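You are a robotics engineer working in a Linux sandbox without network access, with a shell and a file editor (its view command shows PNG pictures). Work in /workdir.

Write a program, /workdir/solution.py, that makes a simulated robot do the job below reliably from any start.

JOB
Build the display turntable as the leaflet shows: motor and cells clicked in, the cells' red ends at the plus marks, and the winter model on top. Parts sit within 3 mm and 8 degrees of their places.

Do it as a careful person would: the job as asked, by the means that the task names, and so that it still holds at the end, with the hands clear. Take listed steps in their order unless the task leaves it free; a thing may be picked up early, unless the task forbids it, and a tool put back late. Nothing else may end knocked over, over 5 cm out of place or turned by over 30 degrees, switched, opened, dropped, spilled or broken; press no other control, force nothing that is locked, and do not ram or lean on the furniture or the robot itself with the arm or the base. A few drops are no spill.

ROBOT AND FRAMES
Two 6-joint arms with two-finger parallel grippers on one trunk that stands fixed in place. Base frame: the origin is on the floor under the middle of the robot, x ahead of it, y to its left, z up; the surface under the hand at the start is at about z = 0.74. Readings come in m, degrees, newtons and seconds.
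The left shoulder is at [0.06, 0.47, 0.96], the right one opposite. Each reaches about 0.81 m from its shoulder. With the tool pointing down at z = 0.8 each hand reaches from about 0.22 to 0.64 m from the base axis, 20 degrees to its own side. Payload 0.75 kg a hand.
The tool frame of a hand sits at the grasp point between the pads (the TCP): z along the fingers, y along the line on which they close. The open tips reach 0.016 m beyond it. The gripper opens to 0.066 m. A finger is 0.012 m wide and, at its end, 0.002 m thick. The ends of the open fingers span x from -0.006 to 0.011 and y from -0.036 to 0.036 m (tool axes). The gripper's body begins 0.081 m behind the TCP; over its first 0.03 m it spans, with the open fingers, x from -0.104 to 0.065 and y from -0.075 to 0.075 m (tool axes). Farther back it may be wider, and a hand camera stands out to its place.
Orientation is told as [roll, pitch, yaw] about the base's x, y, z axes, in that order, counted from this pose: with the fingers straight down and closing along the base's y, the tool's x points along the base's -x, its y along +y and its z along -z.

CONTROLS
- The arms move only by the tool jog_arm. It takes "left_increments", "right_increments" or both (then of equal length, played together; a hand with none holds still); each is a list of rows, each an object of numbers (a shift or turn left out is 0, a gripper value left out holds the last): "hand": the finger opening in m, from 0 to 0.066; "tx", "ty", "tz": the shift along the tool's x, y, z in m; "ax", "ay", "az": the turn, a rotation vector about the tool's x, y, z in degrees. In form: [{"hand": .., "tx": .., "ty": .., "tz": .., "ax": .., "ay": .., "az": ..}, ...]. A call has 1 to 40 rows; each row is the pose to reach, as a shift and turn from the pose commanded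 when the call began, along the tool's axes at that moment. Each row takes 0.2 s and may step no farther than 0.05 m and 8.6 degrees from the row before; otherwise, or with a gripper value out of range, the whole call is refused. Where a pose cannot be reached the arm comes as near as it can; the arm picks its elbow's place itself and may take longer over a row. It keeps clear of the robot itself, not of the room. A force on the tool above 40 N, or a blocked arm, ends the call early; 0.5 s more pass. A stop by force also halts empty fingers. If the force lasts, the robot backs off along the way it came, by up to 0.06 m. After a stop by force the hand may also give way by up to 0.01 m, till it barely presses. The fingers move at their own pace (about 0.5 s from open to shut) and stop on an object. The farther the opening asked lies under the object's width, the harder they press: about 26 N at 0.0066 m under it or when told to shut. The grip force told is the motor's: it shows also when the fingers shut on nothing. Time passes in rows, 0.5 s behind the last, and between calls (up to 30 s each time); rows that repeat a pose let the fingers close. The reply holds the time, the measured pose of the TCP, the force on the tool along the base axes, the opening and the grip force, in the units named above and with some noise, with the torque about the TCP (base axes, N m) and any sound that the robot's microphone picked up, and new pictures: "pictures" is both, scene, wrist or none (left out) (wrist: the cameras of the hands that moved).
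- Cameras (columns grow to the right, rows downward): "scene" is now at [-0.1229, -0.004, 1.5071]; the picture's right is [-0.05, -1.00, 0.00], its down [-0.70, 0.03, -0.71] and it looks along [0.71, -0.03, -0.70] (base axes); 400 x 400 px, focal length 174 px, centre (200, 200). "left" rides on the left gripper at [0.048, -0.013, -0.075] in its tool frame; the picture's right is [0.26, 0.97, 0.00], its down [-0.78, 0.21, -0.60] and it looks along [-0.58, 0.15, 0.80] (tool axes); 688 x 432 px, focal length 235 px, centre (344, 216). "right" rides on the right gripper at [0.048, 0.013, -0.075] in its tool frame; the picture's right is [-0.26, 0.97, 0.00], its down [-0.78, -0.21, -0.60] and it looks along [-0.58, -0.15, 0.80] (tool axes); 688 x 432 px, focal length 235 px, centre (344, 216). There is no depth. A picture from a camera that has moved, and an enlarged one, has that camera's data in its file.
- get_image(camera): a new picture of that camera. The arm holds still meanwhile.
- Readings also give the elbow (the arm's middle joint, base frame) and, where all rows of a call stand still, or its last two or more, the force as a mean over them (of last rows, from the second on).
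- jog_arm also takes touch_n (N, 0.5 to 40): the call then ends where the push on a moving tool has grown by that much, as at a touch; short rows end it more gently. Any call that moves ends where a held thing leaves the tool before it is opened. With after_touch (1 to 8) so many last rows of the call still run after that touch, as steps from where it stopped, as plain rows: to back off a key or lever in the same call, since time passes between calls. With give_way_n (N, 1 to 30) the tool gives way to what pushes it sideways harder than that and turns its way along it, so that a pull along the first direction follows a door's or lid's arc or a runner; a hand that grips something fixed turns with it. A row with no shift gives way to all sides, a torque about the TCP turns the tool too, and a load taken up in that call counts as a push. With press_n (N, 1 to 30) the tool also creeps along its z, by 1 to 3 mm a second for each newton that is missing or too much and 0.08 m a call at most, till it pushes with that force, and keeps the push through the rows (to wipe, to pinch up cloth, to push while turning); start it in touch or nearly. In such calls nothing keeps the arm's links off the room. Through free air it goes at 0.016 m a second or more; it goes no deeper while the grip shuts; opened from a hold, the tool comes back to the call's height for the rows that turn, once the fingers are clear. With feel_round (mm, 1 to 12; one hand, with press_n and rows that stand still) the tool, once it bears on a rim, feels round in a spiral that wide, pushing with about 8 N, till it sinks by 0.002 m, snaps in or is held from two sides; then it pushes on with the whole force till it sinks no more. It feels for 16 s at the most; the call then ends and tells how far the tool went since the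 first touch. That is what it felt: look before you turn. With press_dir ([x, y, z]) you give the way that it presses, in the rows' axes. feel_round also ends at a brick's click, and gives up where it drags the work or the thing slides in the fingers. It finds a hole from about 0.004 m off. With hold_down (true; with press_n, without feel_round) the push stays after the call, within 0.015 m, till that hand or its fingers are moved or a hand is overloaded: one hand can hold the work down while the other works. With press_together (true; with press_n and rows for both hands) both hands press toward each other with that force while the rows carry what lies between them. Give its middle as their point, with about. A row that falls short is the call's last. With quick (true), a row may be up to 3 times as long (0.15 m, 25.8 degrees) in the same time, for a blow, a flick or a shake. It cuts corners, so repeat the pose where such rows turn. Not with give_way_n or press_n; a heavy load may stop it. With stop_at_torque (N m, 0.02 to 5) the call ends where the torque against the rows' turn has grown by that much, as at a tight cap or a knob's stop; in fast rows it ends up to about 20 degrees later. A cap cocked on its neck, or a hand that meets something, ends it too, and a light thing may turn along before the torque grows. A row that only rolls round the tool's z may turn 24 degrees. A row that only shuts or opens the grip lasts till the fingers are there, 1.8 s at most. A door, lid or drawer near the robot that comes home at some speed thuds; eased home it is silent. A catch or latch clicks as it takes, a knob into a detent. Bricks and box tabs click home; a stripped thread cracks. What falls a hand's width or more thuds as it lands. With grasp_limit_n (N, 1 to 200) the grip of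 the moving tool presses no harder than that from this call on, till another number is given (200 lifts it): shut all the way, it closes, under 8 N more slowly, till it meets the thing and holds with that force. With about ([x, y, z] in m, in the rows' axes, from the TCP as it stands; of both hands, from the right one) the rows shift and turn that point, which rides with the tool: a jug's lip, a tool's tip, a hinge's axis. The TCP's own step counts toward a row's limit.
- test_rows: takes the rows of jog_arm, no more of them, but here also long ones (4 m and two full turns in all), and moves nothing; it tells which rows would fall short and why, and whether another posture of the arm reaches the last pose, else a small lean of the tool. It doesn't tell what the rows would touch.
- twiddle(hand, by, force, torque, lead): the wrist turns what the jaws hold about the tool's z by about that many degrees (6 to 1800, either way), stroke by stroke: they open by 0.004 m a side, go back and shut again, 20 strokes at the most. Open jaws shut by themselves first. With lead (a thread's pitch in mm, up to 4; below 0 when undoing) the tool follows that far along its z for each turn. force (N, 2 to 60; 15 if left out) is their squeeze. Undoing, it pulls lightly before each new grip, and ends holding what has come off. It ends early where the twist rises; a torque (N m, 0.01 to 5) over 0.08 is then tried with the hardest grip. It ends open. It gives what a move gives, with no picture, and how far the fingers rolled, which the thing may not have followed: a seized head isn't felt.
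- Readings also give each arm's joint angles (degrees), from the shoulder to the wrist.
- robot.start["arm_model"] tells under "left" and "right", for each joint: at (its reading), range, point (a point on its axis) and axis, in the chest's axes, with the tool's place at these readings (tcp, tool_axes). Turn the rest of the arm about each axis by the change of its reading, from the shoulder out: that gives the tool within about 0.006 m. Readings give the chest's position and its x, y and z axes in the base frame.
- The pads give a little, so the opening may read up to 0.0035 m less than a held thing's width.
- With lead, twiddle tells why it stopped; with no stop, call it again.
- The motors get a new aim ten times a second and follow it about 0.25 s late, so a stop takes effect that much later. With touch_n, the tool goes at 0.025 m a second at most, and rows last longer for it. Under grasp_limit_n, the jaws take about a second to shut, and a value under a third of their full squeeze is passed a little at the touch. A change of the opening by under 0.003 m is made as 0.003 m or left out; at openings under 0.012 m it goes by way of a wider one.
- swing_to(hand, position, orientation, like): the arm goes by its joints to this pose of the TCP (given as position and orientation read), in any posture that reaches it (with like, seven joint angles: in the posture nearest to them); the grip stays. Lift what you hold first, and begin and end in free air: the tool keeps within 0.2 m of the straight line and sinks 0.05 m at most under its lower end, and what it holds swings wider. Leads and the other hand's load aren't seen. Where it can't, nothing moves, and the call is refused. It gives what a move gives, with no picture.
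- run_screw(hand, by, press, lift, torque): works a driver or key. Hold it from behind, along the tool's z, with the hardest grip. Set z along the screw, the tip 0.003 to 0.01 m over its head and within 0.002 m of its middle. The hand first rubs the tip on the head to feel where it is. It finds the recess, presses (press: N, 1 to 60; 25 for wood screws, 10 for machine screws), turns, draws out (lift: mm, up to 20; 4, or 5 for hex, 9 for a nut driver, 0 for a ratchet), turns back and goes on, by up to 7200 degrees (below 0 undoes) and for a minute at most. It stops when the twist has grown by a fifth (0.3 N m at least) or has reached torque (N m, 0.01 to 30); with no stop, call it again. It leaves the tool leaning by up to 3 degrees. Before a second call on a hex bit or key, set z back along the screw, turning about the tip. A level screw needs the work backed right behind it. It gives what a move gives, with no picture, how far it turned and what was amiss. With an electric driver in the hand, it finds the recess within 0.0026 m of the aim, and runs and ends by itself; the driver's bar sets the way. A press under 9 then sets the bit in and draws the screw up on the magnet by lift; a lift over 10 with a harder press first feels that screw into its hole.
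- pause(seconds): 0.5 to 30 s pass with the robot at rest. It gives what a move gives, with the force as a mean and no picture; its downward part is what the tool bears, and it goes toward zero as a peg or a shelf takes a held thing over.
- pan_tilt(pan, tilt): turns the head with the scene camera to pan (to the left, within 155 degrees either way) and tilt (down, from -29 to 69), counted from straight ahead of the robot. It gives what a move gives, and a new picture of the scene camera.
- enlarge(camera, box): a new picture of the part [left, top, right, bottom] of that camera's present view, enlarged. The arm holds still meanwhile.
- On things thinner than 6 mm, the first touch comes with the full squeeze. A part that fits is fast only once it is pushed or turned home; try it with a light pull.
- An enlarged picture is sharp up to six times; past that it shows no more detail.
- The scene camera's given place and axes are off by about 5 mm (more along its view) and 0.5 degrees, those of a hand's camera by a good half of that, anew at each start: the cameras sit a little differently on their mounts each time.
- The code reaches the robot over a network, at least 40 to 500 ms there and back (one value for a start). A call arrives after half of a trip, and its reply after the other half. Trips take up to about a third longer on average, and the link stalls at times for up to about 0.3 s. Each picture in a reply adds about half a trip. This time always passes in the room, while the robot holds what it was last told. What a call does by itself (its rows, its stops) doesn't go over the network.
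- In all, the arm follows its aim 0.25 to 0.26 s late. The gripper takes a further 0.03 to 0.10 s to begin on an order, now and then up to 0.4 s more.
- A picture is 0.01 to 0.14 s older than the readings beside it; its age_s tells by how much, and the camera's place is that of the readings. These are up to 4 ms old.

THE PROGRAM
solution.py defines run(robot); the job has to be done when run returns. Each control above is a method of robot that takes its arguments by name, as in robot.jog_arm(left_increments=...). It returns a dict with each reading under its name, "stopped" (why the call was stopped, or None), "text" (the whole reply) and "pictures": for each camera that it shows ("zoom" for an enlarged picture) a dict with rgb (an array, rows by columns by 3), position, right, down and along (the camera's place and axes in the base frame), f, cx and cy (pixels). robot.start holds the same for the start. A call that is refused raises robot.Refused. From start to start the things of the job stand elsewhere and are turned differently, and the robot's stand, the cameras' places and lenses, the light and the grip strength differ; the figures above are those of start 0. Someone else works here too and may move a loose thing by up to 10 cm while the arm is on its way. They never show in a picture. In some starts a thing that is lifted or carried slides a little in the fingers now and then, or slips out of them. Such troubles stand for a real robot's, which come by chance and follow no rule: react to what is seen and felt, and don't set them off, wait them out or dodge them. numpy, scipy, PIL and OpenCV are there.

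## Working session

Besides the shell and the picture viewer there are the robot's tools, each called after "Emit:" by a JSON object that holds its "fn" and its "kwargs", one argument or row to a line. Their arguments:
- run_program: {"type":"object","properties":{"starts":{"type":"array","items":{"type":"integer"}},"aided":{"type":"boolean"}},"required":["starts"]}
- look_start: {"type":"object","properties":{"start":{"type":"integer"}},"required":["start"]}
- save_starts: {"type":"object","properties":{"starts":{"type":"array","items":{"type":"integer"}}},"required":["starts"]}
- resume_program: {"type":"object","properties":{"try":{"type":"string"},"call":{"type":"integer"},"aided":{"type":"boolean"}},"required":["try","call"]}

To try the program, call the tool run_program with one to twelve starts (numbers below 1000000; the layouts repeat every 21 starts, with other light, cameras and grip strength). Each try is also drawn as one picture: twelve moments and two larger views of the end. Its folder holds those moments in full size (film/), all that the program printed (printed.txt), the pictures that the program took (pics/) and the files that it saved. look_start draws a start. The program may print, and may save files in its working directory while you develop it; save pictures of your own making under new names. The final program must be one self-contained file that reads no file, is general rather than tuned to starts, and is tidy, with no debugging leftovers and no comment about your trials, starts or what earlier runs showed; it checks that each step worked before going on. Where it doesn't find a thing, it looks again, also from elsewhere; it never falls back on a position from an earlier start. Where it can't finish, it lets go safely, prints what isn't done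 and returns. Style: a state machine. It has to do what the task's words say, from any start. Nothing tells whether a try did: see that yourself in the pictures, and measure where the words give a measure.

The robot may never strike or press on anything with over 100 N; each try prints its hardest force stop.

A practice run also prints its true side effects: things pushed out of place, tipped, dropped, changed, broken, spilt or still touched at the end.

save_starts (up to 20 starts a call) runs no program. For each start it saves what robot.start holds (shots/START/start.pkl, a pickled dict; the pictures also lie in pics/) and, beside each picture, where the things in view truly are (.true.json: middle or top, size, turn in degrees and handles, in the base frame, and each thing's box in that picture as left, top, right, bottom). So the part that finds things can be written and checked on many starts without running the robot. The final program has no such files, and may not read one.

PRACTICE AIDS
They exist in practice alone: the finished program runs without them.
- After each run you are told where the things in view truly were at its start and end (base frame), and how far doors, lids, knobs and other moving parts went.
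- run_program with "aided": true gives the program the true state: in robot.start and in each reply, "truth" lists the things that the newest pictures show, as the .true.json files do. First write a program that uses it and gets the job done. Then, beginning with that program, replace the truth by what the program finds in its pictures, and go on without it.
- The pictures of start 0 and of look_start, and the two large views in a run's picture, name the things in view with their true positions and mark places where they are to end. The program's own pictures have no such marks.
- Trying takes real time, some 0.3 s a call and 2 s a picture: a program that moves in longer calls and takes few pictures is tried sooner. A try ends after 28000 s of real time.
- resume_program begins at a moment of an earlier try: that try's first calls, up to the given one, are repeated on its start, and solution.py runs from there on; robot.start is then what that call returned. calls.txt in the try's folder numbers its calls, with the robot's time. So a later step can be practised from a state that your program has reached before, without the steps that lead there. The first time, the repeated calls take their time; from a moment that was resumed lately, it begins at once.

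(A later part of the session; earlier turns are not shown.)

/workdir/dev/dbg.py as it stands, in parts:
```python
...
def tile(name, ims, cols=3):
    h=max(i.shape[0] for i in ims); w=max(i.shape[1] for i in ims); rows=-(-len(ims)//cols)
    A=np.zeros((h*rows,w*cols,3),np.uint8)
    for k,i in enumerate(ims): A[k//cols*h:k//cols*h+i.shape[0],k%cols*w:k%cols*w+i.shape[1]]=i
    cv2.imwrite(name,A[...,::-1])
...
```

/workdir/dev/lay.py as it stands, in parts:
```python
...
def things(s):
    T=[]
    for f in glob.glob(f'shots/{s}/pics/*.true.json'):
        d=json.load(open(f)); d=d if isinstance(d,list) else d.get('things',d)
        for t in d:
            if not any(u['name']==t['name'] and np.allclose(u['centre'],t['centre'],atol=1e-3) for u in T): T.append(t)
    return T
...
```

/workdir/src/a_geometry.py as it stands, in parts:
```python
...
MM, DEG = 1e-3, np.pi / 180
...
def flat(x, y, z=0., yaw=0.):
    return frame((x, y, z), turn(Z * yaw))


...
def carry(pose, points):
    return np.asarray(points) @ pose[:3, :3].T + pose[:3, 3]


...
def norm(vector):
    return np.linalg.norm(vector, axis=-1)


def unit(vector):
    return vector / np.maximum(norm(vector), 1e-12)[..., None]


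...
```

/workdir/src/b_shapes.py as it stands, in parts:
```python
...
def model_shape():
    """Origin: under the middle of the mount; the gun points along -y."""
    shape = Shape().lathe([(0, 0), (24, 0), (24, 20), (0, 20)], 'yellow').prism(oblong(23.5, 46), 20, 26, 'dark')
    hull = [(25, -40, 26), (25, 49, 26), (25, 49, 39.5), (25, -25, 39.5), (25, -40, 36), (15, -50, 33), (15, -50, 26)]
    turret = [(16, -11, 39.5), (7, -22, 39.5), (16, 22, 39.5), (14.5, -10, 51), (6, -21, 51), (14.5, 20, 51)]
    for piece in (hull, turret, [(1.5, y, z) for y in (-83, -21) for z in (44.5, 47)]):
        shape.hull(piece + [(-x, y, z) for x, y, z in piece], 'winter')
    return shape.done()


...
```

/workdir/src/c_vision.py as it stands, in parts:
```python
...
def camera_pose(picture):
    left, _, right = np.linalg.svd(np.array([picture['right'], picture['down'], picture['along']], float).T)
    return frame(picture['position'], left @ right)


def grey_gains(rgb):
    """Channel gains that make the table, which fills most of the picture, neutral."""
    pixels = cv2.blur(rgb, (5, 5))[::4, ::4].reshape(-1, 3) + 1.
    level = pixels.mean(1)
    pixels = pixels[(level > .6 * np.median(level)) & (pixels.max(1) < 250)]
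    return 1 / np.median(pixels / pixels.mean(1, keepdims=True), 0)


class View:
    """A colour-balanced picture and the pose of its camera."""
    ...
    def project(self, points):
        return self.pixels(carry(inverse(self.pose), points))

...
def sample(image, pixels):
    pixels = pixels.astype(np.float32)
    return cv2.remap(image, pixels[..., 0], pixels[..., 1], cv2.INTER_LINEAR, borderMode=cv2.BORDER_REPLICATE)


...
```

```bash
cd /workdir; cat src/d_arm.py
```

```text
# ---------------------------------------------------------------- arms

JOINTS = [0, 1, 3, 4, 5, 6]
TIPS = frame((3.8 * MM, 0, 14.9 * MM))
OPEN = .066
SLACK = np.radians([[-.17, -1.9, -.7, -.12, -.25, -.15], [.15, -.3, .1, .12, .15, .15]])
SLACK_RANGE = np.radians([.3, 1, .6, .4, .5, .4])
STIFFNESS = np.array([43, 265, 227, 10, 37, 10])


def read_pose(reply, side):
    roll, pitch, yaw = np.radians(reply[side + '_orientation'])
    return frame(reply[side + '_position'], turn(Z * yaw) @ turn(Y * pitch) @ turn(X * roll) @ TOOL_DOWN)


class Arm:
    """One arm, steered by its joints.  Its poses are those of the grip frame, corrected by the calibration."""

    def __init__(self, robot, side):
        self.robot, self.side, self.sign = robot, side, 1 if side == 'left' else -1
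        start, model = robot.start, robot.start['arm_model'][side]
        chest = frame(start['chest position'], np.array(start['chest axes'], float).T)
        self.zero = np.radians(model['at'])[JOINTS]
        self.points = carry(chest, np.array(model['point'])[JOINTS])
        self.axes = unit(np.array(model['axis'])[JOINTS] @ chest[:3, :3].T)
        self.tool = chest @ frame(model['tcp'], turn(turn_vector(np.array(model['tool_axes'], float).T)))
        self.limits = np.clip(np.radians(model['range'])[JOINTS] + [3 * DEG, -3 * DEG],
                              np.radians([[-170], [-45], [20], [-100], [18], [-170]]),
                              np.radians([[170], [66], [155], [100], [115], [170]]))
        self.shoulder = self.points[1]
        self.nominal_mount = inverse(read_pose(start, side)) @ camera_pose(start['pictures'][side])
        self.mount, self.offsets = self.nominal_mount, np.zeros(6)
        self.grip_in_camera = inverse(self.mount) @ TIPS
        self.gains = grey_gains(start['pictures'][side]['rgb'])
        self.slack, self.held = SLACK.copy(), np.eye(4)
        self.take(start)
        self.aim = None

    def chain(self, joints):
        """The tool's pose as the motors tell it, and how it changes with each joint."""
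        rotation, shift, axes, points = np.eye(3), np.zeros(3), np.empty((6, 3)), np.empty((6, 3))
        for i in range(6):
            axes[i], points[i] = rotation @ self.axes[i], rotation @ self.points[i] + shift
            rotation = rotation @ turn(self.axes[i] * (joints[i] - self.zero[i]))
            shift = points[i] - rotation @ self.points[i]
        pose = frame(shift, rotation) @ self.tool
        return pose, np.c_[axes, np.cross(axes, pose[:3, 3] - points)].T

    def unchain(self, pose, joints):
        for _ in range(25):
            now, slopes = self.chain(joints)
            miss = difference(pose, now)
            if np.abs(miss).max() < 2e-5:
                return joints
            step = np.linalg.solve(slopes.T @ slopes + 1e-6 * np.eye(6), slopes.T @ miss)
            joints = joints + step / max(1, np.abs(step).max() / .5)
        return None

    def camera(self, joints):
        return self.chain(joints + self.offsets)[0] @ self.mount

    @property
    def pose(self):
        return self.camera(self.joints) @ self.grip_in_camera

    def solve(self, pose, near=None):
        """The joint readings that give this pose, or None where it is out of easy reach."""
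        tool = pose @ inverse(self.mount @ self.grip_in_camera)
        if near is None:
            wrist = tool[:3, 3] - .2 * tool[:3, 2] - self.shoulder
            if norm(wrist) > .62:
                return None
            near = np.radians([0, 30, 80, 0, 70, 0])
            for joint in (0, 5):
                now, slopes = self.chain(near)
                angle = heading(wrist) - heading(now[:3, 3] - self.shoulder) if joint == 0 else \
                    heading(tool[:3, 1]) - heading(now[:3, 1])
                near[joint] += wrapped(angle) * np.sign(slopes[2, joint])
        joints = self.unchain(tool, near + self.offsets)
        if joints is None:
            return None
        joints = wrapped(joints - self.offsets)
        return joints if ((joints > self.limits[:, 0]) & (joints < self.limits[:, 1])).all() else None

    def take(self, reply):
        rough = np.radians(reply[self.side + '_joint angles'])[JOINTS]
        fine = self.unchain(read_pose(reply, self.side), rough)
        self.joints = rough if fine is None or np.abs(fine - rough).max() > DEG else fine
        self.gap, self.force = reply[self.side + '_finger_gap'], np.array(reply[self.side + '_contact_force'])
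        self.reply = reply

    def wait(self, seconds=.5):
        self.take(self.robot.pause(seconds=seconds))

    def swing(self, joints):
        """An absolute move, after which the commanded pose is known."""
        tool = self.chain(joints)[0]
        r = tool[:3, :3] @ TOOL_DOWN.T
        angles = np.degrees([np.arctan2(r[2, 1], r[2, 2]), -np.arcsin(r[2, 0]), np.arctan2(r[1, 0], r[0, 0])])
        self.take(self.robot.swing_to(hand=self.side, position=tool[:3, 3].tolist(), orientation=angles.tolist(),
                                      like=np.insert(np.degrees(joints), 2, 0).tolist()))
        self.aim = None if self.reply['stopped'] else joints

    def command(self, aims, gap=None, **options):
        """Plays joint aims as rows."""
        if self.aim is None:
            self.swing(self.joints + self.slack.mean(0))
        dense, last = [], self.aim
        for aim in aims:
            speeds = np.array([self.chain(joints)[1] @ (aim - last) for joints in np.linspace(last, aim, 3)])
            count = int(max(norm(speeds[:, :3]).max() / (7.5 * DEG), norm(speeds[:, 3:]).max() / .044)) + 1
            dense += list(np.linspace(last, aim, count + 1)[1:])
            last = aim
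        for first in range(0, len(dense), 40):
            origin, rows = inverse(self.chain(self.aim)[0]), []
            for aim in dense[first:first + 40]:
                step = origin @ self.chain(aim)[0]
                values = np.r_[step[:3, 3], np.degrees(turn_vector(step[:3, :3]))].tolist()
                rows.append(dict(zip(('tx', 'ty', 'tz', 'ax', 'ay', 'az'), values), **({} if gap is None else {'hand': gap})))
            self.take(self.robot.jog_arm(**{self.side + '_increments': rows}, **options))
            self.aim = aim
            if self.reply['stopped'] or 'out of reach' in self.reply['text']:
                self.aim = None
                raise Trouble(f"the {self.side} arm was stopped: {self.reply['stopped']}")

    def follow(self, path, gap=None, learn=False, extra=0.):
        """Moves through joint readings, each joint led by the lag that its friction needs that way."""
        if self.aim is None:
            self.swing(self.joints + self.slack.mean(0))
        lag, last, aims = np.clip(self.aim - self.joints, *self.slack), self.joints, []
        for joints in path:
            way = np.where(np.abs(joints - last) > .03 * DEG, np.sign(joints - last), 0)
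            lag = np.where(way > 0, self.slack[1], np.where(way < 0, self.slack[0], lag))
            aims.append(joints + lag + extra)
            last = joints
        self.command(aims, gap)
        if learn:
            for row, sign in enumerate((-1, 1)):
                self.slack[row] += np.where(way == sign, .4 * np.clip(last - self.joints, -.5 * DEG, .5 * DEG), 0)
            self.slack = np.clip(self.slack, SLACK - SLACK_RANGE, SLACK + SLACK_RANGE)
            self.slack[0] = self.slack.min(0)

    def line(self, pose, stride=.03, near=False):
        """Joint readings along the straight way to a pose."""
        goal = self.solve(pose, self.joints if near else None)
        if goal is None:
            raise Trouble(f'a place is out of the {self.side} arm\'s reach')
        start = self.pose[:3, 3]
        count = int(max(norm(pose[:3, 3] - start) / stride, np.abs(goal - self.joints).max() / (6.5 * DEG))) + 1
        path = []
        for share in np.arange(1, count) / count:
            joints = self.joints + share * (goal - self.joints)
            facing = (self.camera(joints) @ self.grip_in_camera)[:3, :3]
            straight = self.solve(frame(start + share * (pose[:3, 3] - start), facing), joints)
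            path.append(joints if straight is None else straight)
        return path + [goal]

    def move(self, pose, gap=None, stride=.03):
        self.follow(self.line(pose, stride), gap)

    def miss(self, goal, joints=None):
        """How far what is held (or the fingers' end) stands from the goal."""
        return difference(self.camera(self.joints if joints is None else joints) @ self.grip_in_camera @ self.held, goal)

    def slopes(self):
        return np.array([self.miss(self.pose @ self.held, self.joints + step) / 1e-3 for step in np.eye(6) * 1e-3]).T

    def nudge(self, goal, leeway, gap=None, learn=True, extra=0.):
        """A small move that spares the sticky shoulder and elbow as far as the leeway in height allows."""
        slopes = self.slopes()
        for free in ([0, 3, 4, 5], [0, 1, 3, 4, 5], [0, 1, 2, 3, 4, 5]):
            joints, weights = self.joints.copy(), np.array([.02, .02, .02, 1, 1, 1 in free])
            for _ in range(3):
                joints[free] -= np.linalg.lstsq(slopes[:, free] * weights[:, None], self.miss(goal, joints) * weights)[0]
            left = self.miss(goal, joints)
            if norm(left[:3]) < 1.2 * DEG and abs(left[5]) < leeway:
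                break
        rows = 2 + int(norm(self.miss(goal)[3:]) / .005)
        self.follow(np.linspace(self.joints, joints, rows + 1)[1:], gap, learn, extra)

    def settle(self, goal, within=.7 * MM, leeway=2.5 * MM, gap=None):
        """Corrects in free air till the goal is met."""
        for _ in range(10):
            miss = self.miss(goal)
            if norm(miss[3:5]) < within and abs(miss[5]) < leeway and norm(miss[:3]) < 1.6 * DEG:
                return True
            self.nudge(goal, leeway, gap)
        return False

    def sink(self, goal, depth=0., firmness=3, step=3 * MM):
        """Goes down over the goal in small steps, to that depth or till it bears; gives the height left."""
        stalls = 0
        for _ in range(40):
            height = self.miss(goal)[5]
            if height < 1 * MM - depth or stalls > firmness:
                break
            self.nudge(shifted(goal, Z * max(height - step, -depth)), .5 * MM, learn=False, extra=np.eye(6)[1] * stalls * .3 * DEG)
            stalls = stalls + 1 if height - self.miss(goal)[5] < .6 * MM else max(stalls - 1, 0)
        return self.miss(goal)[5]

    def press(self, force):
        """Pushes straight down from where it stands, by leading each joint as far as its share of the load bends it."""
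        lead = -self.slopes()[5] * force / STIFFNESS
        self.command(np.linspace(self.aim, self.joints + self.slack.mean(0) + lead, 5)[1:])

    def grip(self, gap, **options):
        self.command([self.aim], gap, **options)

    def look(self, at=None, zoom=1.):
        """A new picture of the hand's camera, enlarged round a point."""
        if at is None:
            picture = self.robot.get_image(camera=self.side)['pictures'][self.side]
        else:
            whole = View(self.robot.start['pictures'][self.side], self.camera(self.joints), self.gains)
            half = whole.size / zoom / 2
            middle = np.clip(whole.project(at), half, whole.size - half)
            picture = self.robot.enlarge(camera=self.side, box=np.r_[middle - half, middle + half].tolist())['pictures']['zoom']
        joints = self.unchain(camera_pose(picture) @ inverse(self.nominal_mount), self.joints)
        self.joints = self.joints if joints is None else joints
        view = View(picture, self.camera(self.joints), self.gains)
        view.screens = [(hand_shape(self.gap), self.grip_in_camera)]
        return view


class Calibration:
    """A Kalman filter over both arms' joint offsets and camera mounts, the base's place and the table's height."""

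    def __init__(self, arms, table):
        self.arms, self.mounts = arms, [arm.mount for arm in arms]
        self.state = np.r_[np.zeros(27), table]
        arm = np.r_[np.array([1.5, .6, .6, 2.5, 2.5, 2.5]) * DEG, spread(.3, 1.2)]
        self.covariance = np.diag(np.r_[arm, arm, 0, 0, 0, 2 * MM] ** 2)
        self.drift = np.diag(np.r_[np.tile(np.r_[np.full(6, .02 * DEG), spread(.01, .03)], 2), np.zeros(4)] ** 2)

    @property
    def table(self):
        return self.state[27]

    @staticmethod
    def base_in(state):
        return flat(state[24], state[25], state[27] + FLOOR, state[26])

    @property
    def base(self):
        return self.base_in(self.state)

    def base_moved(self, pose):
        self.state[24:27] = pose[0, 3], pose[1, 3], heading(pose[:3, 0])
        self.covariance[24:27], self.covariance[:, 24:27] = 0, 0
        self.covariance[24:27, 24:27] = np.diag([.05, .05, .3]) ** 2

    def update(self, arm, view, sighting):
        """Takes in one sight of the base; gives how surprising it was."""
        index, base_in_camera = self.arms.index(arm), inverse(view.pose) @ sighting.pose
        axes = np.kron(np.eye(2), view.pose[:3, :3])
        noise = np.diag(spread(.12, .3) ** 2) + 2 * axes.T @ sighting.covariance @ axes

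        def miss(state):
            own = state[12 * index:12 * index + 12]
            camera = arm.chain(arm.joints + own[:6])[0] @ nudged(self.mounts[index], own[6:])
            return difference(inverse(camera) @ self.base_in(state), base_in_camera)

        covariance, state = self.covariance + self.drift, self.state
        for _ in range(3):
            slopes = np.array([(miss(state + step) - miss(state - step)) / 2e-3 for step in np.eye(28) * 1e-3]).T
            innovation = slopes @ (state - self.state) - miss(state)
            doubt = np.linalg.inv(slopes @ covariance @ slopes.T + noise)
            gain = covariance @ slopes.T @ doubt
            state = self.state + gain @ innovation
        surprise = np.sqrt(innovation @ doubt @ innovation)
        if surprise < 8:
            self.state, self.covariance = state, covariance - gain @ slopes @ covariance
            for each, mount, own in zip(self.arms, self.mounts, state[:24].reshape(2, 12)):
                each.offsets, each.mount = own[:6], nudged(mount, own[6:])
        return surprise
```

```bash
cd /workdir; cat dev/dbg.py dev/x1.py dev/x4.py dev/lv.py dev/lay.py
```

```text
# ---- development only
import pickle
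np.set_printoptions(suppress=True, linewidth=200, precision=2)
def show(p): return '[%s | %s]' % (' '.join('%.1f' % v for v in p[:3,3]*1e3), ' '.join('%.1f' % v for v in np.degrees(turn_vector(p[:3,:3]))))
def d6(d): return 'mm[%s] deg[%s]' % (' '.join('%.2f' % v for v in d[3:]*1e3), ' '.join('%.1f' % v for v in np.degrees(d[:3])))
def overlay(view, bodies, sc=1., g=.7, screens=False):
    im = np.clip(255*(np.clip(view.image,0,255)/255.)**g,0,255).astype(np.uint8); im = cv2.resize(im, None, fx=sc, fy=sc, interpolation=cv2.INTER_CUBIC)
    for b,(shape,pose) in enumerate(bodies):
        o = Outline(Drawing(view, [x for i,x in enumerate(bodies) if i!=b]), shape, pose, True, 4.)
        for u,s in zip(o.pixels,o.signed): cv2.circle(im, tuple(np.round(((u+.5)*sc-.5)*8).astype(int)), 6, ((0,255,0) if b%2==0 else (255,255,0)) if s else (0,200,255), -1, cv2.LINE_AA, 3)
    if screens:
        m = cv2.resize((Drawing(view, []).paint==PAINT['hidden']).astype(np.uint8), im.shape[1::-1], interpolation=cv2.INTER_NEAREST)
        im[(cv2.dilate(m,np.ones((2,2)))-m)>0]=(255,0,255)
    return im
def tile(name, ims, cols=3):
    h=max(i.shape[0] for i in ims); w=max(i.shape[1] for i in ims); rows=-(-len(ims)//cols)
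    A=np.zeros((h*rows,w*cols,3),np.uint8)
    for k,i in enumerate(ims): A[k//cols*h:k//cols*h+i.shape[0],k%cols*w:k%cols*w+i.shape[1]]=i
    cv2.imwrite(name,A[...,::-1])
class Logged:
    def __init__(s,robot): s.robot=robot; s.start=robot.start; s.Refused=robot.Refused; s.log=[]
    def __getattr__(s,name):
        def call(**k):
            r=getattr(s.robot,name)(**k); s.log.append((name,k,{a:b for a,b in r.items() if a!='pictures'})); return r
        return call
    def save(s): pickle.dump(s.log,open('log.pkl','wb'))
STD=None
def news(a):
    return [l for l in a.reply['text'].split('\n') if l.strip() and not l.startswith(('left','right','chest','head','time_s')) or 'sound' in l or 'click' in l]
import time
SH=dict(cell=cell_shape(),roller=roller_shape(),motor=motor_shape(),small=gear_shape(16.2,6.5,3.1,'yellow'),large=gear_shape(27.3,8.5,4.15,'white'),platter=platter_shape(),base=base_shape())
NAME=dict(cell='green cell',roller='orange roller',motor='small motor',small='small gear',large='large gear',platter='turntable platter',base='turntable base',model='mounted winter model')
REST=dict(cell=7,roller=9); TIP=dict(cell=-4,roller=-4,motor=9,small=7,large=7,platter=24,base=28,model=25); WIDTH=dict(cell=14,roller=18,motor=24,small=13,large=17,platter=36,base=8,model=50); BLUR=dict(small=.7*MM,large=.7*MM,motor=.6*MM)
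def toolR(yaw,pitch=0,roll=0): return turn(Z*yaw)@turn(X*roll)@turn(-Y*pitch)@TOOL_DOWN
class Exp:
    def __init__(s,robot):
        s.r=robot; s.L,s.R=s.arms=[Arm(robot,h) for h in ('left','right')]; s.n=0; s.placed=[]; s.t0=time.time()
        for a in s.arms: a.swing(a.solve(s.parkpose(a)))
        s.truth=robot.pan_tilt(pan=0,tilt=48)['truth']+robot.start['truth']
    def parkpose(s,a): return frame((.28,.5*a.sign,1.03),TOOL_DOWN)
    def park(s,a): s.travel(a,s.parkpose(a))
    def save(s,view,bodies,tag,screens=False):
        s.n+=1; cv2.imwrite('o%03d_%s.jpg'%(s.n,tag),overlay(view,bodies,screens=screens)[...,::-1]); 
        pickle.dump((view.image.clip(0,255).astype(np.uint8),view.f,view.centre,view.pose,[p for _,p in bodies],[p for _,p in view.screens]),open('v%03d_%s.pkl'%(s.n,tag),'wb'))
    def where(s,kind,i=0):
        t=[t for t in s.truth if t['name']==NAME[kind]][i]
        return flat(t['centre'][0],t['centre'][1],.746 if kind=='base' else .74+REST.get(kind,0)*MM,t['yaw']*DEG)
    def travel(s,a,pose,z=.86,gap=None):
        z=max(z,pose[2,3]); p=a.pose
        if p[2,3]<z-.01: a.move(shifted(p,Z*(z-p[2,3])+unit(a.shoulder*[1,1,0]-p[:3,3]*[1,1,0])*.002))
        a.move(shifted(pose,Z*(z-pose[2,3])),gap)
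        if z>pose[2,3]+.002: a.move(pose)
    def reach(s,a,place,yaw):
        for pitch in range(0,46,3):
            d=unit((np.array(place)-a.shoulder)*[1,1,0]); p=frame(place,turn(np.cross(d,Z)*pitch*DEG)@toolR(yaw))
            if a.solve(shifted(p,d*.012)) is not None: return p
    def calibrate(s):
        B=s.where('base')
        for a in s.arms:
            s.travel(a,frame((.33,.25*a.sign,.92),toolR(-a.sign*.5)),gap=OPEN); v=a.look(); v.screens=[]; bd=Drawing(v,[]); fs=fingertips_shape(a.gap); g0=v.pose@a.grip_in_camera
            s1=fit(bd,fs,search(bd,fs,[g0],.012,level=False).pose,g0,spread(.1,3),reaches=(8,6,4,3,2.5)); s.save(v,[(fs,s1.pose)],'fingers')
            a.grip_in_camera=inverse(v.pose)@s1.pose; a.mount=TIPS@inverse(a.grip_in_camera); print('fingers',s1.score,show(a.nominal_mount@a.grip_in_camera)); s.park(a)
        s.cal=Calibration(s.arms,.74); s.cal.base_moved(B)
        for a in s.arms:
            B=s.cal.base; rad=heading(B[:3,3]-a.shoulder)
            for k,(dy,back,h) in enumerate(((0,.06,.11),(80,.03,.10),(-80,.03,.10),(160,0,.11),(0,.14,.09))):
                yaw=rad+dy*DEG; s.travel(a,s.reach(a,B[:3,3]+Z*h-turn(Z*rad)@X*back,yaw)); s.sight(a,k==0)
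            s.park(a)
    def sight(s,a,wide=False,held=None,tag='base',yaws=(0,)):
        v=a.look(); B=s.cal.base; others=[(sh,B@p) for sh,p in s.placed]+([(held[0],a.pose@held[1])] if held else [])
        bd=Drawing(v,others); s0=search(bd,SH['base'],[B@flat(0,0,0,y*DEG) for y in ((-6,0,6) if wide else yaws)],.04 if wide else .012); s1=fit(bd,SH['base'],s0.pose,s0.pose,spread(5,15))
        print('  base',a.side,'%.2f %.2f'%(s0.score,s1.score),s1.count,d6(difference(s1.pose,B)),'surprise %.1f'%s.cal.update(a,v,s1))
        rel=inverse(v.pose)@s1.pose
        if held: s.save(v,[(SH['base'],s1.pose),others[-1]],tag)
        return a.camera(a.joints)@rel
    def locate(s,a,kind,pose,radius,zoom):
        v=a.look(pose[:3,3],zoom); bd=Drawing(v,[]); bl=BLUR.get(kind,0)
        s0=search(bd,SH[kind],[pose],radius,bl); s1=fit(bd,SH[kind],s0.pose,pose,spread([1,1,20 if kind in REST else .1],[20,20,1]),bl,creases=kind in('motor','roller'))
        print('  locate',kind,'%.2f %.2f'%(s0.score,s1.score),s1.count,d6(difference(s1.pose,pose))); s.save(v,[(SH[kind],s1.pose)],kind)
        return s1.pose
    def inhand(s,a,kind,rel):
        pose=a.pose@rel; v=a.look(pose[:3,3],1 if kind=='platter' else 2.2); pose=a.pose@rel; bd=Drawing(v,[]); bl=BLUR.get(kind,0)
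        s1=fit(bd,SH[kind],pose,pose,spread(3,2),bl,creases=kind in('motor','roller')); new=inverse(a.pose)@s1.pose
        print('  inhand',kind,'%.2f'%s1.score,s1.count,d6(difference(new,rel)),'gap',a.gap); s.save(v,[(SH[kind],s1.pose)],'held'+kind,True)
        return new
    def report(s,a,target,tag=''):
        print('   ',tag,d6(difference(a.pose,target)),'lag',np.degrees(a.aim-a.joints) if a.aim is not None else None,'F',a.force,'gap',a.gap)
    def lower(s,a,target,way,steps,gap=None,quiet=False):
        for h in steps:
            t=shifted(target,-way*h*MM); a.follow(a.line(t,.005),gap,learn=h>2)
            if not quiet: s.report(a,t,'h%g'%h)
    def pick(s,a,kind,pose,R,i=0):
        g=frame(pose[:3,3]+Z*TIP[kind]*MM,R); rel=inverse(pose)@g; way=R[:,2]
        s.travel(a,shifted(g,-way*.055),gap=OPEN)
        if kind=='base': pose=s.sight(a)
        elif kind!='model': pose=s.locate(a,kind,pose,.015,2 if kind!='platter' else 1)
        g=frame(carry(pose,rel[:3,3]),turn(Z*wrapped(heading(pose[:3,0])-heading((g@inverse(rel))[:3,0])))@R); rel=inverse(pose)@g
        a.settle(shifted(g,-way*.03),1*MM)
        if kind not in ('base','model'): pose=s.locate(a,kind,pose,.004,2.5 if kind!='platter' else 1); g=frame(carry(pose,rel[:3,3]),g[:3,:3])
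        s.lower(a,g,way,(20,10,4,0),min(OPEN,(WIDTH[kind]+9)*MM))
        before=a.pose; a.grip(0.); s.report(a,g,'gripped'); rel=inverse(a.pose)@pose; rel[1,3]=0
        return rel
    def sound(s,a): return [l for l in a.reply['text'].split('\n') if not l.split(':')[0] in a.reply and l.strip()]
    def put(s,a,kind,rel,pose):
        g=pose@inverse(rel); s.lower(a,g,-Z,(10,4,1,-1.5)); a.grip(min(OPEN,(WIDTH[kind]+8)*MM)); s.report(a,g,'opened'); a.move(shifted(g,-g[:3,2]*.04),stride=.01)
    def hover(s,a,kind,rel,seat,h):
        s.travel(a,shifted(s.cal.base@seat@inverse(rel),Z*(h+.01)),z=.83)
        for k in range(2):
            rel=s.inhand(a,kind,rel); B=s.sight(a,held=(SH[kind],rel)); g=B@seat@inverse(rel)
            ok=a.settle(shifted(g,Z*h)); s.report(a,shifted(g,Z*h),'settled %s'%ok)
        return rel,g
    def press(s,a,g,forces):
        for f in forces:
            a.take(s.r.jog_arm(**{a.side+'_increments':[dict(tz=0.)]*10},press_n=f,press_dir=(a.pose[:3,:3].T@-Z).tolist())); a.aim=None
            s.report(a,g,'pressed %g'%f); print('      ',a.reply['stopped'],s.sound(a),a.reply['time_s'])
class Exp2(Exp):
    def rep(s,a,goal,tag):
        print('   ',tag,d6(a.miss(goal)),'lag',np.degrees(a.aim-a.joints) if a.aim is not None else None,'F',a.force,'gap',a.gap,*news(a))
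    def take(s,a,kind,pose,R):
        a.held=np.eye(4); g=frame(pose[:3,3]+Z*TIP[kind]*MM,R); rel=inverse(pose)@g
        s.travel(a,shifted(g,Z*.055),gap=OPEN)
        if kind=='base': pose=s.sight(a)
        elif kind!='model': pose=s.locate(a,kind,pose,.015,2 if kind!='platter' else 1)
        g=frame(carry(pose,rel[:3,3]),turn(Z*wrapped(heading(pose[:3,0])-heading((g@inverse(rel))[:3,0])))@R); rel=inverse(pose)@g
        n=len(s.r.log); top=dict(base=28,model=32).get(kind,20)*MM
        a.settle(shifted(g,Z*top),1.5*MM,3*MM)
        if kind not in ('base','model'): pose=s.locate(a,kind,pose,.004,2.5 if kind!='platter' else 1); g=frame(carry(pose,rel[:3,3]),g[:3,:3])
        a.grip(min(OPEN,(WIDTH[kind]+12)*MM)); a.sink(g,-.008,step=6*MM); a.sink(g); a.settle(g,1*MM,1.8*MM); s.rep(a,g,'down %d calls'%(len(s.r.log)-n))
        a.grip(0.); s.rep(a,g,'gripped'); a.held=inverse(a.pose)@pose
        if kind!='model': a.held[1,3]=0
        a.nudge(shifted(pose,Z*.02),1*MM,learn=False); s.rep(a,shifted(pose,Z*.02),'lifted')
    def seat(s,a,kind,seat,entry,forces=()):
        B=s.cal.base; s.travel(a,shifted(B@seat@inverse(a.held),Z*(entry+.012)),z=.85)
        for k in range(2):
            if kind!='model': a.held=s.inhand(a,kind,a.held)
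            if kind not in('platter','model'): B=s.sight(a,held=(SH[kind],a.held))
            g=B@seat; n=len(s.r.log); ok=a.settle(shifted(g,Z*(entry+.004))); s.rep(a,g,'settled %s %d'%(ok,len(s.r.log)-n))
        orig=a.nudge
        def nudge(*x,**k): orig(*x,**k); s.rep(a,g,'  step')
        a.nudge=nudge; a.sink(g,.004); del a.nudge
        for f in forces:
            try: a.press(f)
            except Trouble as e: print(e); break
            s.rep(a,g,'press %g'%f)
        a.follow([a.joints]); s.rep(a,g,'relaxed')
        if kind!='model': s.inhand(a,kind,a.held)
        a.grip(min(OPEN,(WIDTH[kind]+8)*MM)); s.rep(a,g,'opened'); a.held=np.eye(4); a.move(shifted(a.pose,Z*.04),stride=.008); a.grip(OPEN)
        if kind!='model':
            s.placed.append((SH[kind],seat))
            if kind!='platter': B=s.sight(a)
            v=a.look((B@seat)[:3,3],2.5 if kind!='platter' else 1); bd=Drawing(v,[(SH['base'],B)]+[(sh,B@p) for sh,p in s.placed[:-1]]); s1=fit(bd,SH[kind],B@seat,B@seat,spread(5,4),BLUR.get(kind,0),creases=kind in('motor','roller'))
            print('  SEATED',kind,'%.2f'%s1.score,d6(difference(inverse(B)@s1.pose,seat))); s.save(v,[(SH[kind],s1.pose),(SH['base'],B)],'seated'+kind)
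def run(robot):
    robot=Logged(robot)
    try: go(robot)
    finally: robot.save()
def go(robot):
    s=Exp2(robot); s.calibrate(); L,R=s.arms
    B=s.cal.base; g=s.reach(R,B[:3,3]+Z*.028,heading(B[:3,3]-R.shoulder)); s.take(R,'base',B,g[:3,:3])
    goal=flat(.32,.015,B[2,3],heading(B[:3,0])); R.move(shifted(goal,Z*.018)@inverse(R.held),stride=.012); R.sink(goal,.004,2); s.rep(R,goal,'base down'); R.grip(.02); R.held=np.eye(4)
    s.cal.base_moved(goal); R.move(shifted(R.pose,Z*.04),stride=.01); R.grip(OPEN); s.sight(R,True); s.park(R)
    B=s.cal.base; s.travel(L,s.reach(L,B[:3,3]+Z*.09,-1)); s.sight(L); B=s.cal.base
    def choose(a,c,seats,yaws):
        best=None
        for seat in seats:
            for y in yaws:
                for t in (0,6):
                    r=toolR(heading(c[:3,0])+y,0); d=unit((c[:3,3]-a.shoulder)*[1,1,0]); r=turn(np.cross(d,Z)*t*DEG)@r
                    q1=a.solve(frame(c[:3,3],r)); q2=a.solve(B@seat@inverse(c)@frame(c[:3,3],r))
                    if q1 is not None and q2 is not None:
                        cost=t*DEG*20+max(abs(q1[5]),abs(q2[5]))
                        if best is None or cost<best[0]: best=(cost,r,seat)
        return best[1:]
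    ys=np.radians(range(0,360,30))
    for kind,i,seats,yaws,entry,forces in (('cell',1,[spot(0,-60,8.2)],(0,np.pi),.014,(10,15,20,25)),('motor',0,[spot(*RING,0,d) for d in range(0,360,90)],None,.008,(10,15,20,25,30)),
        ('large',0,[spot(0,0,18,d) for d in range(0,360,30)],ys,.032,(8,)),('small',0,[spot(*POST,18,d) for d in range(0,360,30)],ys,.015,(8,)),
        ('roller',0,[spot(0,0,0,90)@spot(72,0,26.85,d) for d in (0,180)],(0,np.pi),.007,()),('roller',1,[spot(0,0,0,330)@spot(72,0,26.85,d) for d in (0,180)],(0,np.pi),.007,())):
        c=s.where(kind,i); print('=====',kind,'%.0f'%(time.time()-s.t0))
        if kind=='motor': c=flat(*c[:3,3],0); seats=[spot(*RING,0,d) for d in (0,180)]; yaws=(0,np.pi)
        r,seat=choose(L,c,seats,yaws); s.take(L,kind,c,r); s.seat(L,kind,seat,entry,forces); B=s.cal.base
    s.park(L)
    s.travel(R,s.reach(R,B[:3,3]+Z*.09,1)); B=s.sight(R)
    c=s.where('platter'); print('===== platter'); r,seat=choose(R,c,[spot(0,0,27,d) for d in range(0,360,30)],ys); s.take(R,'platter',c,r); s.seat(R,'platter',seat,.024,(8,))
    s.park(R); print('time',time.time()-s.t0, L.reply['time_s'])
import sys,glob; sys.path.insert(0,'/workdir')
exec(''.join(open(f).read() for f in sorted(glob.glob('/workdir/src/[a-d]_*.py'))+['/workdir/dev/dbg.py']))
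def loadview(pat,gap=.066):
    im,f,c,pose,bodies,screens=pickle.load(open(sorted(glob.glob(pat))[0],'rb'))
    v=View(dict(rgb=im,f=f,cx=c[0]+.5,cy=c[1]+.5),pose,np.ones(3)); v.screens=[(hand_shape(gap),p) for p in screens]
    return v,bodies
def rect(v,c,z,half,res):
    g=np.arange(-half,half+1e-9,res); A,B=np.meshgrid(g,g); P=np.dstack([c[0]+A,c[1]-B,0*A+z])
    return sample(v.image,v.project(P))
import json,glob,numpy as np
L,R=np.array([.06,.47]),np.array([.06,-.47])
RAD={'small gear':17,'large gear':28,'orange roller':12,'small motor':12,'green cell':26,'turntable platter':91,'mounted winter model':70,'cell rest':35,'roller rest':35}
def things(s):
    T=[]
    for f in glob.glob(f'shots/{s}/pics/*.true.json'):
        d=json.load(open(f)); d=d if isinstance(d,list) else d.get('things',d)
        for t in d:
            if not any(u['name']==t['name'] and np.allclose(u['centre'],t['centre'],atol=1e-3) for u in T): T.append(t)
    return T
if __name__=='__main__':
  for s in range(20):
    T=things(s); b=[t for t in T if t['name']=='turntable base'][0]; c=np.array(b['centre'][:2])
    sm=[t for t in T if t['name'] in ('small gear','large gear','orange roller','small motor','green cell')]
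    d=sorted((round(min(np.linalg.norm(np.array(t['centre'][:2])-a) for a in (L,R)),3),t['name'].split()[-1][:4]+('R' if t['centre'][1]<0 else '')) for t in sm)
    best=None
    for x in np.arange(.305,.45,.005):
        for y in np.arange(-.03,.15,.005):
            p=np.array([x,y]); clear=min(np.linalg.norm(p-t['centre'][:2])-RAD[t['name']]/1e3-.092 for t in T if t['name'] in RAD)
            cost=max(np.linalg.norm(p-L)-.51,np.linalg.norm(p-R)-.58)
            if clear>.012 and (best is None or cost<best[0]): best=(round(cost,3),round(x,3),round(y,3))
    big=[round(np.linalg.norm(np.array(t['centre'][:2])-R),2) for t in T if t['name'] in('turntable platter','mounted winter model')]
    print(s,len(sm),'base %.3f %.3f'%(np.linalg.norm(c-L),np.linalg.norm(c-R)),[float(v) for v in best or []],' '.join('%s%.2f'%(n,v) for v,n in d if v>.56 or n[-1]=='R'),'|',*big)
  print([(t['name'],t['size']) for t in T if 'rest' in t['name'] or 'leaf' in t['name']], set(t['name'] for t in T))
```

```bash
cd /workdir; cat dev/e5.py dev/ortho.py dev/tank.py dev/mont.py; ls runs/008_start0 runs/008_start0/pics; ls shots/0 shots/0/pics; python3 -c "
import json;d=json.load(open('shots/0/pics/000_scene.true.json'));print(json.dumps(d)[:3500])"
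```

```text
def run(robot):
    b=Bot(robot)
    b.swing('right',[0.28,-0.5,1.05],rpy2R([0,0,0]))
    b.swing('left',[0.28,0.5,1.05],rpy2R([0,0,0]))
    r=b.call('pan_tilt',pan=0,tilt=48); pic=r['pictures']['scene']
    X,Y=np.meshgrid(np.arange(.2,.83,.02),np.arange(-.62,.53,.02)); d=np.c_[X.ravel(),Y.ravel(),0*X.ravel()+.75]-pic['position']
    u=pic['cx']+pic['f']*(d@pic['right'])/(d@pic['along']); v=pic['cy']+pic['f']*(d@pic['down'])/(d@pic['along'])
    size=max(400*pic['f']/950,400/6)
    vs=np.linspace(v.min(),v.max()-size,int(np.ceil((v.max()-v.min())/size)))
    n=0
    for i,v0 in enumerate(vs):
        mid=(v.min()+v.max())/2
        sel=(v>=v0)&(v<=v0+size) if i==0 else v>vs[0]+size
        if i==0: sel=v<=mid
        else: sel=v>mid
        for u0 in np.linspace(u[sel].min(),u[sel].max()-size,int(np.ceil((u[sel].max()-u[sel].min())/size))):
            b.call('enlarge',camera='scene',box=[float(u0),float(v0),float(u0+size),float(v0+size)]); n+=1
    print('tiles',n)
    b.save()
import sys; sys.path.insert(0,'/workdir/dev')
from vis0 import *
def ortho(pics,res=.0015,z=.75):
    xs=np.arange(.85,.15,-res); ys=np.arange(.56,-.66,-res); X,Y=np.meshgrid(xs,ys,indexing='ij'); P=np.dstack([X,Y,0*X+z])
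    A=np.zeros(X.shape+(3,),np.float32); W=np.zeros(X.shape,np.float32)
    for pic in pics:
        uv=proj(pic,app(inv(camT(pic)),P)).astype(np.float32); h,w=pic['rgb'].shape[:2]
        k=np.clip(np.minimum(np.minimum(uv[...,0],w-1-uv[...,0]),np.minimum(uv[...,1],h-1-uv[...,1])),0,20)*(pic['f']/900)**4
        A+=cv2.remap(pic['rgb'].astype(np.float32),uv[...,0],uv[...,1],cv2.INTER_LINEAR)*k[...,None]; W+=k
    return A/np.maximum(W,1e-9)[...,None]
if __name__=='__main__':
    ims=[]
    for s in sys.argv[1:]:
        log=pickle.load(open(f'/workdir/runs/008_start{s}/log.pkl','rb'))
        pics=[r['pictures']['zoom'] for n,k,r,c in log if n=='enlarge']+[r['pictures']['scene'] for n,k,r,c in log if n=='pan_tilt']
        ims.append(np.clip(ortho(pics,.00135),0,255).astype(np.uint8))
    save('/tmp/m.png',ims)
import sys; sys.path.insert(0,'/workdir/dev')
from fitgen import *
from kin import Kin,rpy2R,J
st=pickle.load(open('/workdir/shots/4/start.pkl','rb')); K=Kin(st['arm_model']['right'],np.array([0,0,.96]))
dq=np.radians([-1.11,0.07,0.09,2.73,0.39,-0.91]); X=dT(np.r_[np.radians([.2,.24,.15]),np.array([-.26,-3.54,-2.13])*1e-3])
log=pickle.load(open('/workdir/runs/009_start4/log.pkl','rb')); V=[]
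for n,k,r,c in log:
    if 'left_position' in r: last=r
    if n=='enlarge':
        pic=r['pictures']['zoom']; q=np.radians(last['right_joint angles'])[J]
        pic['T']=Tm(*K.fk(q+dq)[::-1])@inv(Tm(*K.fk(q)[::-1]))@camT(pic)@X; V.append(pic)
TM=Tm(Rz(89),(.371,-.353,.74))
def rect(pic,P):
    uv=proj(pic,app(inv(pic['T'])@TM,P*1e-3)).astype(np.float32)
    return cv2.remap(pic['rgb'],uv[...,0],uv[...,1],cv2.INTER_CUBIC)
if __name__=='__main__':
    xs=np.arange(-35,35,.25); ys=np.arange(-75,75,.25); Y,X_=np.meshgrid(ys,xs)
    zs=np.arange(15,58,.5); C=[]
    for z in zs:
        I=np.array([rect(V[i],np.dstack([X_,Y,0*Y+z])).mean(2) for i in (0,1,2,3,4,5)],np.float32)
        I=np.array([i-cv2.GaussianBlur(i,(0,0),6) for i in I]); 
        num=cv2.GaussianBlur(I.mean(0)**2,(0,0),6); den=cv2.GaussianBlur((I**2).mean(0),(0,0),6)+1
        C.append(num/den)
    C=np.array(C); Z=zs[C.argmax(0)]
    print(np.round(Z[20:-20:12,30:-10:20]).astype(int))
    ims=[]
    for z in (37,50):
        I=np.mean([rect(V[i],np.dstack([X_,Y,0*Y+z])) for i in (0,1)],0); I=np.clip((I-60)*1.8,0,255).astype(np.uint8); I=cv2.resize(I,None,fx=2.5,fy=2.5,interpolation=cv2.INTER_CUBIC)
        for y in range(-70,71,10): cv2.putText(I,str(y),(int((y+75)*10)-10,15),0,.5,(255,0,0)); cv2.line(I,(int((y+75)*10),20),(int((y+75)*10),60),(255,0,0))
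        for x in range(-30,31,10): cv2.putText(I,str(x),(0,int((x+35)*10)+5),0,.5,(255,0,0)); cv2.line(I,(30,int((x+35)*10)),(70,int((x+35)*10)),(255,0,0))
        ims.append(I)
    save('/tmp/m.png',ims,1)
import sys, os
from PIL import Image, ImageDraw
# usage: mont.py out cols scale files...   (env G = gamma)
out, cols, sc = sys.argv[1], int(sys.argv[2]), float(sys.argv[3])
g=float(os.environ.get('G',1))
ims=[Image.open(f).convert('RGB').point(lambda v:255*(v/255)**g) for f in sys.argv[4:]]
ims=[i.resize((int(i.width*sc),int(i.height*sc)),Image.LANCZOS) for i in ims]
w=max(i.width for i in ims); h=max(i.height for i in ims)
rows=(len(ims)+cols-1)//cols
M=Image.new('RGB',(w*cols,h*rows))
for k,(i,f) in enumerate(zip(ims,sys.argv[4:])):
    ImageDraw.Draw(i).text((3,3),f.split('/')[-1],fill=(0,255,255))
    M.paste(i,((k%cols)*w,(k//cols)*h))
M.save(out)
runs/008_start0:
calls.txt
film
film.png
log.pkl
pics
printed.txt
solution.py

runs/008_start0/pics:
000_left.json
000_left.png
000_right.json
000_right.png
000_scene.json
000_scene.png
003_scene.json
003_scene.png
004_zoom.json
004_zoom.png
005_zoom.json
005_zoom.png
006_zoom.json
006_zoom.png
007_zoom.json
007_zoom.png
008_zoom.json
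008_zoom.png
009_zoom.json
009_zoom.png
010_zoom.json
010_zoom.png
shots/0:
pics
start.pkl

shots/0/pics:
000_left.json
000_left.png
000_left.true.json
000_right.json
000_right.png
000_right.true.json
000_scene.json
000_scene.png
000_scene.true.json
{"time_s": 0.0, "things": [{"name": "turntable base", "centre": [0.557, 0.032, 0.768], "size": [0.184, 0.186, 0.056], "yaw": -91.0, "tilt": 0, "foot_top_z": [0.74, 0.796], "box": [174, 198, 205, 225]}, {"name": "small gear", "centre": [0.569, 0.177, 0.746], "size": [0.034, 0.034, 0.013], "yaw": 102.0, "tilt": 0, "foot_top_z": [0.74, 0.753]}, {"name": "large gear", "centre": [0.676, 0.297, 0.746], "size": [0.056, 0.056, 0.013], "yaw": -86.0, "tilt": 0, "foot_top_z": [0.74, 0.753], "box": [143, 197, 152, 203]}, {"name": "orange roller", "centre": [0.42, 0.108, 0.749], "size": [0.019, 0.018, 0.018], "yaw": 151.0, "tilt": 0, "foot_top_z": [0.74, 0.758]}, {"name": "turntable platter", "centre": [0.447, -0.248, 0.758], "size": [0.182, 0.182, 0.037], "yaw": 16.0, "tilt": 0, "foot_top_z": [0.74, 0.777], "box": [224, 211, 259, 240]}, {"name": "mounted winter model", "centre": [0.46, -0.432, 0.766], "size": [0.05, 0.134, 0.052], "yaw": -118.0, "tilt": 0, "foot_top_z": [0.74, 0.792], "box": [269, 209, 282, 226]}, {"name": "small motor", "centre": [0.377, 0.027, 0.752], "size": [0.024, 0.024, 0.024], "yaw": -135.0, "tilt": 0, "foot_top_z": [0.74, 0.764]}, {"name": "green cell", "centre": [0.459, 0.186, 0.747], "size": [0.05, 0.014, 0.014], "yaw": -166.0, "tilt": 0, "foot_top_z": [0.74, 0.754]}, {"name": "green cell", "centre": [0.36, 0.119, 0.747], "size": [0.05, 0.014, 0.014], "yaw": 4.0, "tilt": 0, "foot_top_z": [0.74, 0.754]}, {"name": "cell rest", "centre": [0.496, 0.285, 0.745], "size": [0.1, 0.064, 0.01], "yaw": -90.0, "tilt": 0, "foot_top_z":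 [0.74, 0.749], "box": [134, 217, 154, 228]}, {"name": "roller rest", "centre": [0.606, 0.285, 0.744], "size": [0.13, 0.05, 0.009], "yaw": -90.0, "tilt": 0, "foot_top_z": [0.74, 0.749], "box": [136, 204, 159, 212]}]}
```

View /workdir/start0/pics/000_scene.png

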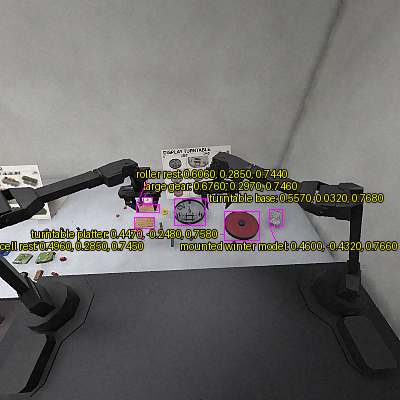

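```bash
cd /workdir; python3 - <<'E'
import pickle
log=pickle.load(open('runs/008_start0/log.pkl','rb'))
for n,k,r,c in log:
    print(n,{a:b for a,b in k.items()},[ (c,p['rgb'].shape,p['f'],p['cx'],p['cy']) for c,p in r.get('pictures',{}).items()], len(r.get('truth',[])))
E
python3 dev/ortho.py 1 5; sed -n 1,40p dev/vis0.py | grep -n "def save" -A8
```

```text
swing_to {'hand': 'right', 'position': [0.28, -0.5, 1.05], 'orientation': [0.0, 0.0, 0.0]} [] 11
swing_to {'hand': 'left', 'position': [0.28, 0.5, 1.05], 'orientation': [0.0, 0.0, 0.0]} [] 15
pan_tilt {'pan': 0, 'tilt': 48} [('scene', (400, 400, 3), 174.0, 200.0, 200.0)] 15
enlarge {'camera': 'scene', 'box': [104.6904740263837, 170.64448933674936, 177.95363192112052, 243.90764723148618]} [('zoom', (400, 400, 3), 949.5, 520.1, 160.4)] 16
enlarge {'camera': 'scene', 'box': [172.34765149430297, 170.64448933674936, 245.6108093890398, 243.90764723148618]} [('zoom', (400, 400, 3), 949.5, 151.2, 160.4)] 15
enlarge {'camera': 'scene', 'box': [240.00482896222223, 170.64448933674936, 313.26798685695906, 243.90764723148618]} [('zoom', (400, 400, 3), 949.5, -218.3, 160.4)] 15
enlarge {'camera': 'scene', 'box': [83.42226244576878, 185.17905766456647, 156.68542034050563, 258.4422155593033]} [('zoom', (400, 400, 3), 949.5, 636.3, 81.0)] 16
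enlarge {'camera': 'scene', 'box': [144.0754537107873, 185.17905766456647, 217.33861160552414, 258.4422155593033]} [('zoom', (400, 400, 3), 950.8, 305.5, 80.9)] 15
enlarge {'camera': 'scene', 'box': [204.72864497580576, 185.17905766456647, 277.9918028705426, 258.4422155593033]} [('zoom', (400, 400, 3), 949.5, -25.6, 81.0)] 15
enlarge {'camera': 'scene', 'box': [265.38183624082427, 185.17905766456647, 338.6449941355611, 258.4422155593033]} [('zoom', (400, 400, 3), 950.8, -357.4, 80.9)] 15
```

View /tmp/m.png

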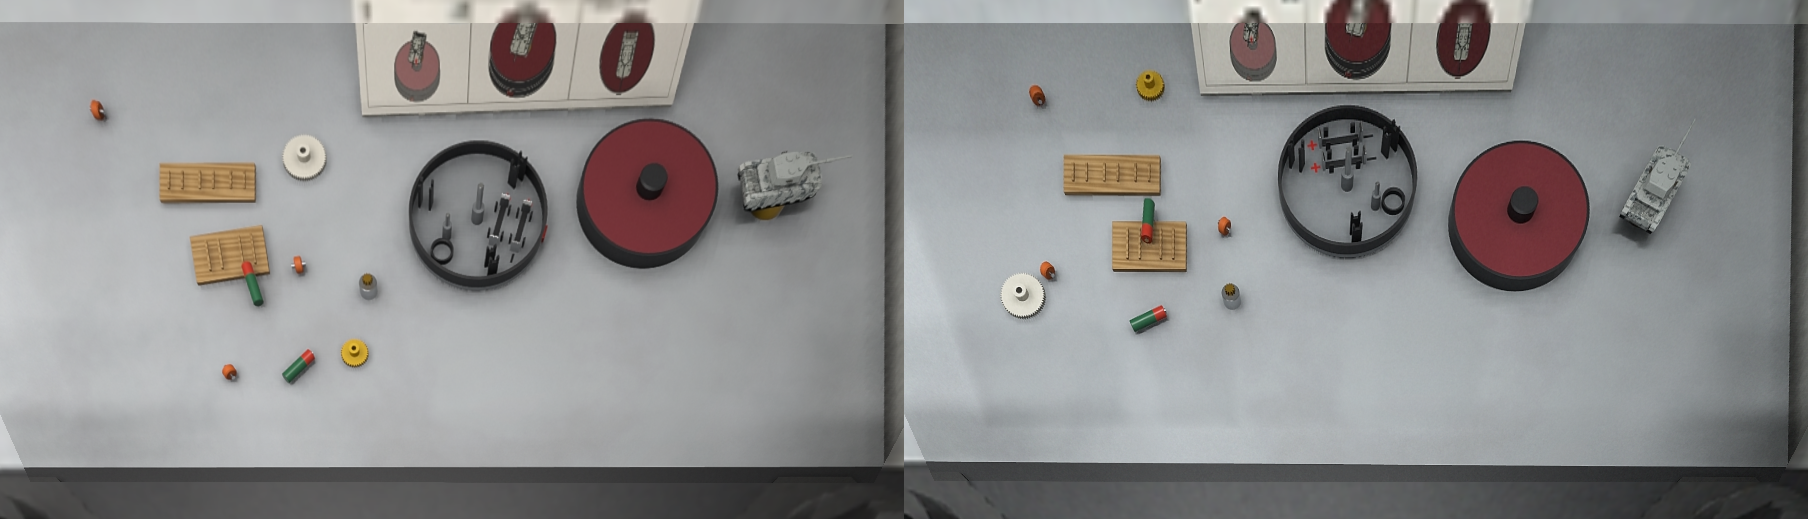

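```bash
cd /workdir; sed -i "s/lathe(\[(0, 0), (24, 0), (24, 20), (0, 20)\], 'yellow')/lathe([(0, 0), (25, 0), (25, 20), (0, 20)], 'yellow')/" src/b_shapes.py
cat > dev/sv.py <<'E'
exec(open('/workdir/dev/lv.py').read())
def scenelog(s):
    log=pickle.load(open(f'/workdir/runs/008_start{s}/log.pkl','rb'))
    whole=[r['pictures']['scene'] for n,k,r,c in log if n=='pan_tilt'][0]; tiles=[r['pictures']['zoom'] for n,k,r,c in log if n=='enlarge']
    T=[]
    for n,k,r,c in log:
        for t in r.get('truth',[]):
            if not any(u['name']==t['name'] and np.allclose(u['centre'],t['centre'],atol=2e-3) for u in T): T.append(t)
    return whole,tiles,T
E
cat > /tmp/t.py <<'E'
exec(open('/workdir/dev/sv.py').read())
ims=[]
for s in range(10):
    whole,tiles,T=scenelog(s); t=[t for t in T if 'winter' in t['name']][0]
    M=flat(*t['centre'][:2],.74,t['yaw']*DEG)@flat(0,.017)
    best=None
    for p in tiles:
        v=View(p,camera_pose(p),grey_gains(whole['rgb'])); u=v.project(M[:3,3]); m=np.minimum(u,400-u).min()
        if best is None or m>best[0]: best=(m,v)
    v=best[1]; A,B=np.meshgrid(np.arange(-50,50,.6),np.arange(-100,75,.6)); P=carry(M,np.dstack([A,B,0*A+44])*MM)
    ims.append(np.clip(sample(v.image,v.project(P))*1.3-20,0,255).astype(np.uint8))
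tile('/tmp/m.png',ims,10)
import lay
for s in range(20):
    T=lay.things(s); t=[t for t in T if 'winter' in t['name']][0]; M=flat(*t['centre'][:2],.74,t['yaw']*DEG)@flat(0,.017); d=M[:2,3]-lay.R
    print(s,'%.3f %.0f'%(norm(d),np.degrees(np.arccos(abs(unit(d)@M[:2,1])))),end='; ')
E
cd dev; python3 /tmp/t.py 2>&1 | tail -3 ; cd ..; PYTHONPATH=dev python3 /tmp/t.py
```

```text
  File "/tmp/t.py", line 13, in <module>
    import lay
ModuleNotFoundError: No module named 'lay'Traceback (most recent call last):
  File "/tmp/t.py", line 1, in <module>
    exec(open('/workdir/dev/sv.py').read())
    ~~~~^^^^^^^^^^^^^^^^^^^^^^^^^^^^^^^^^^^
  File "<string>", line 1, in <module>
  File "<string>", line 2, in <module>
  File "<string>", line 10, in <module>
ModuleNotFoundError: No module named 'cv2'
```

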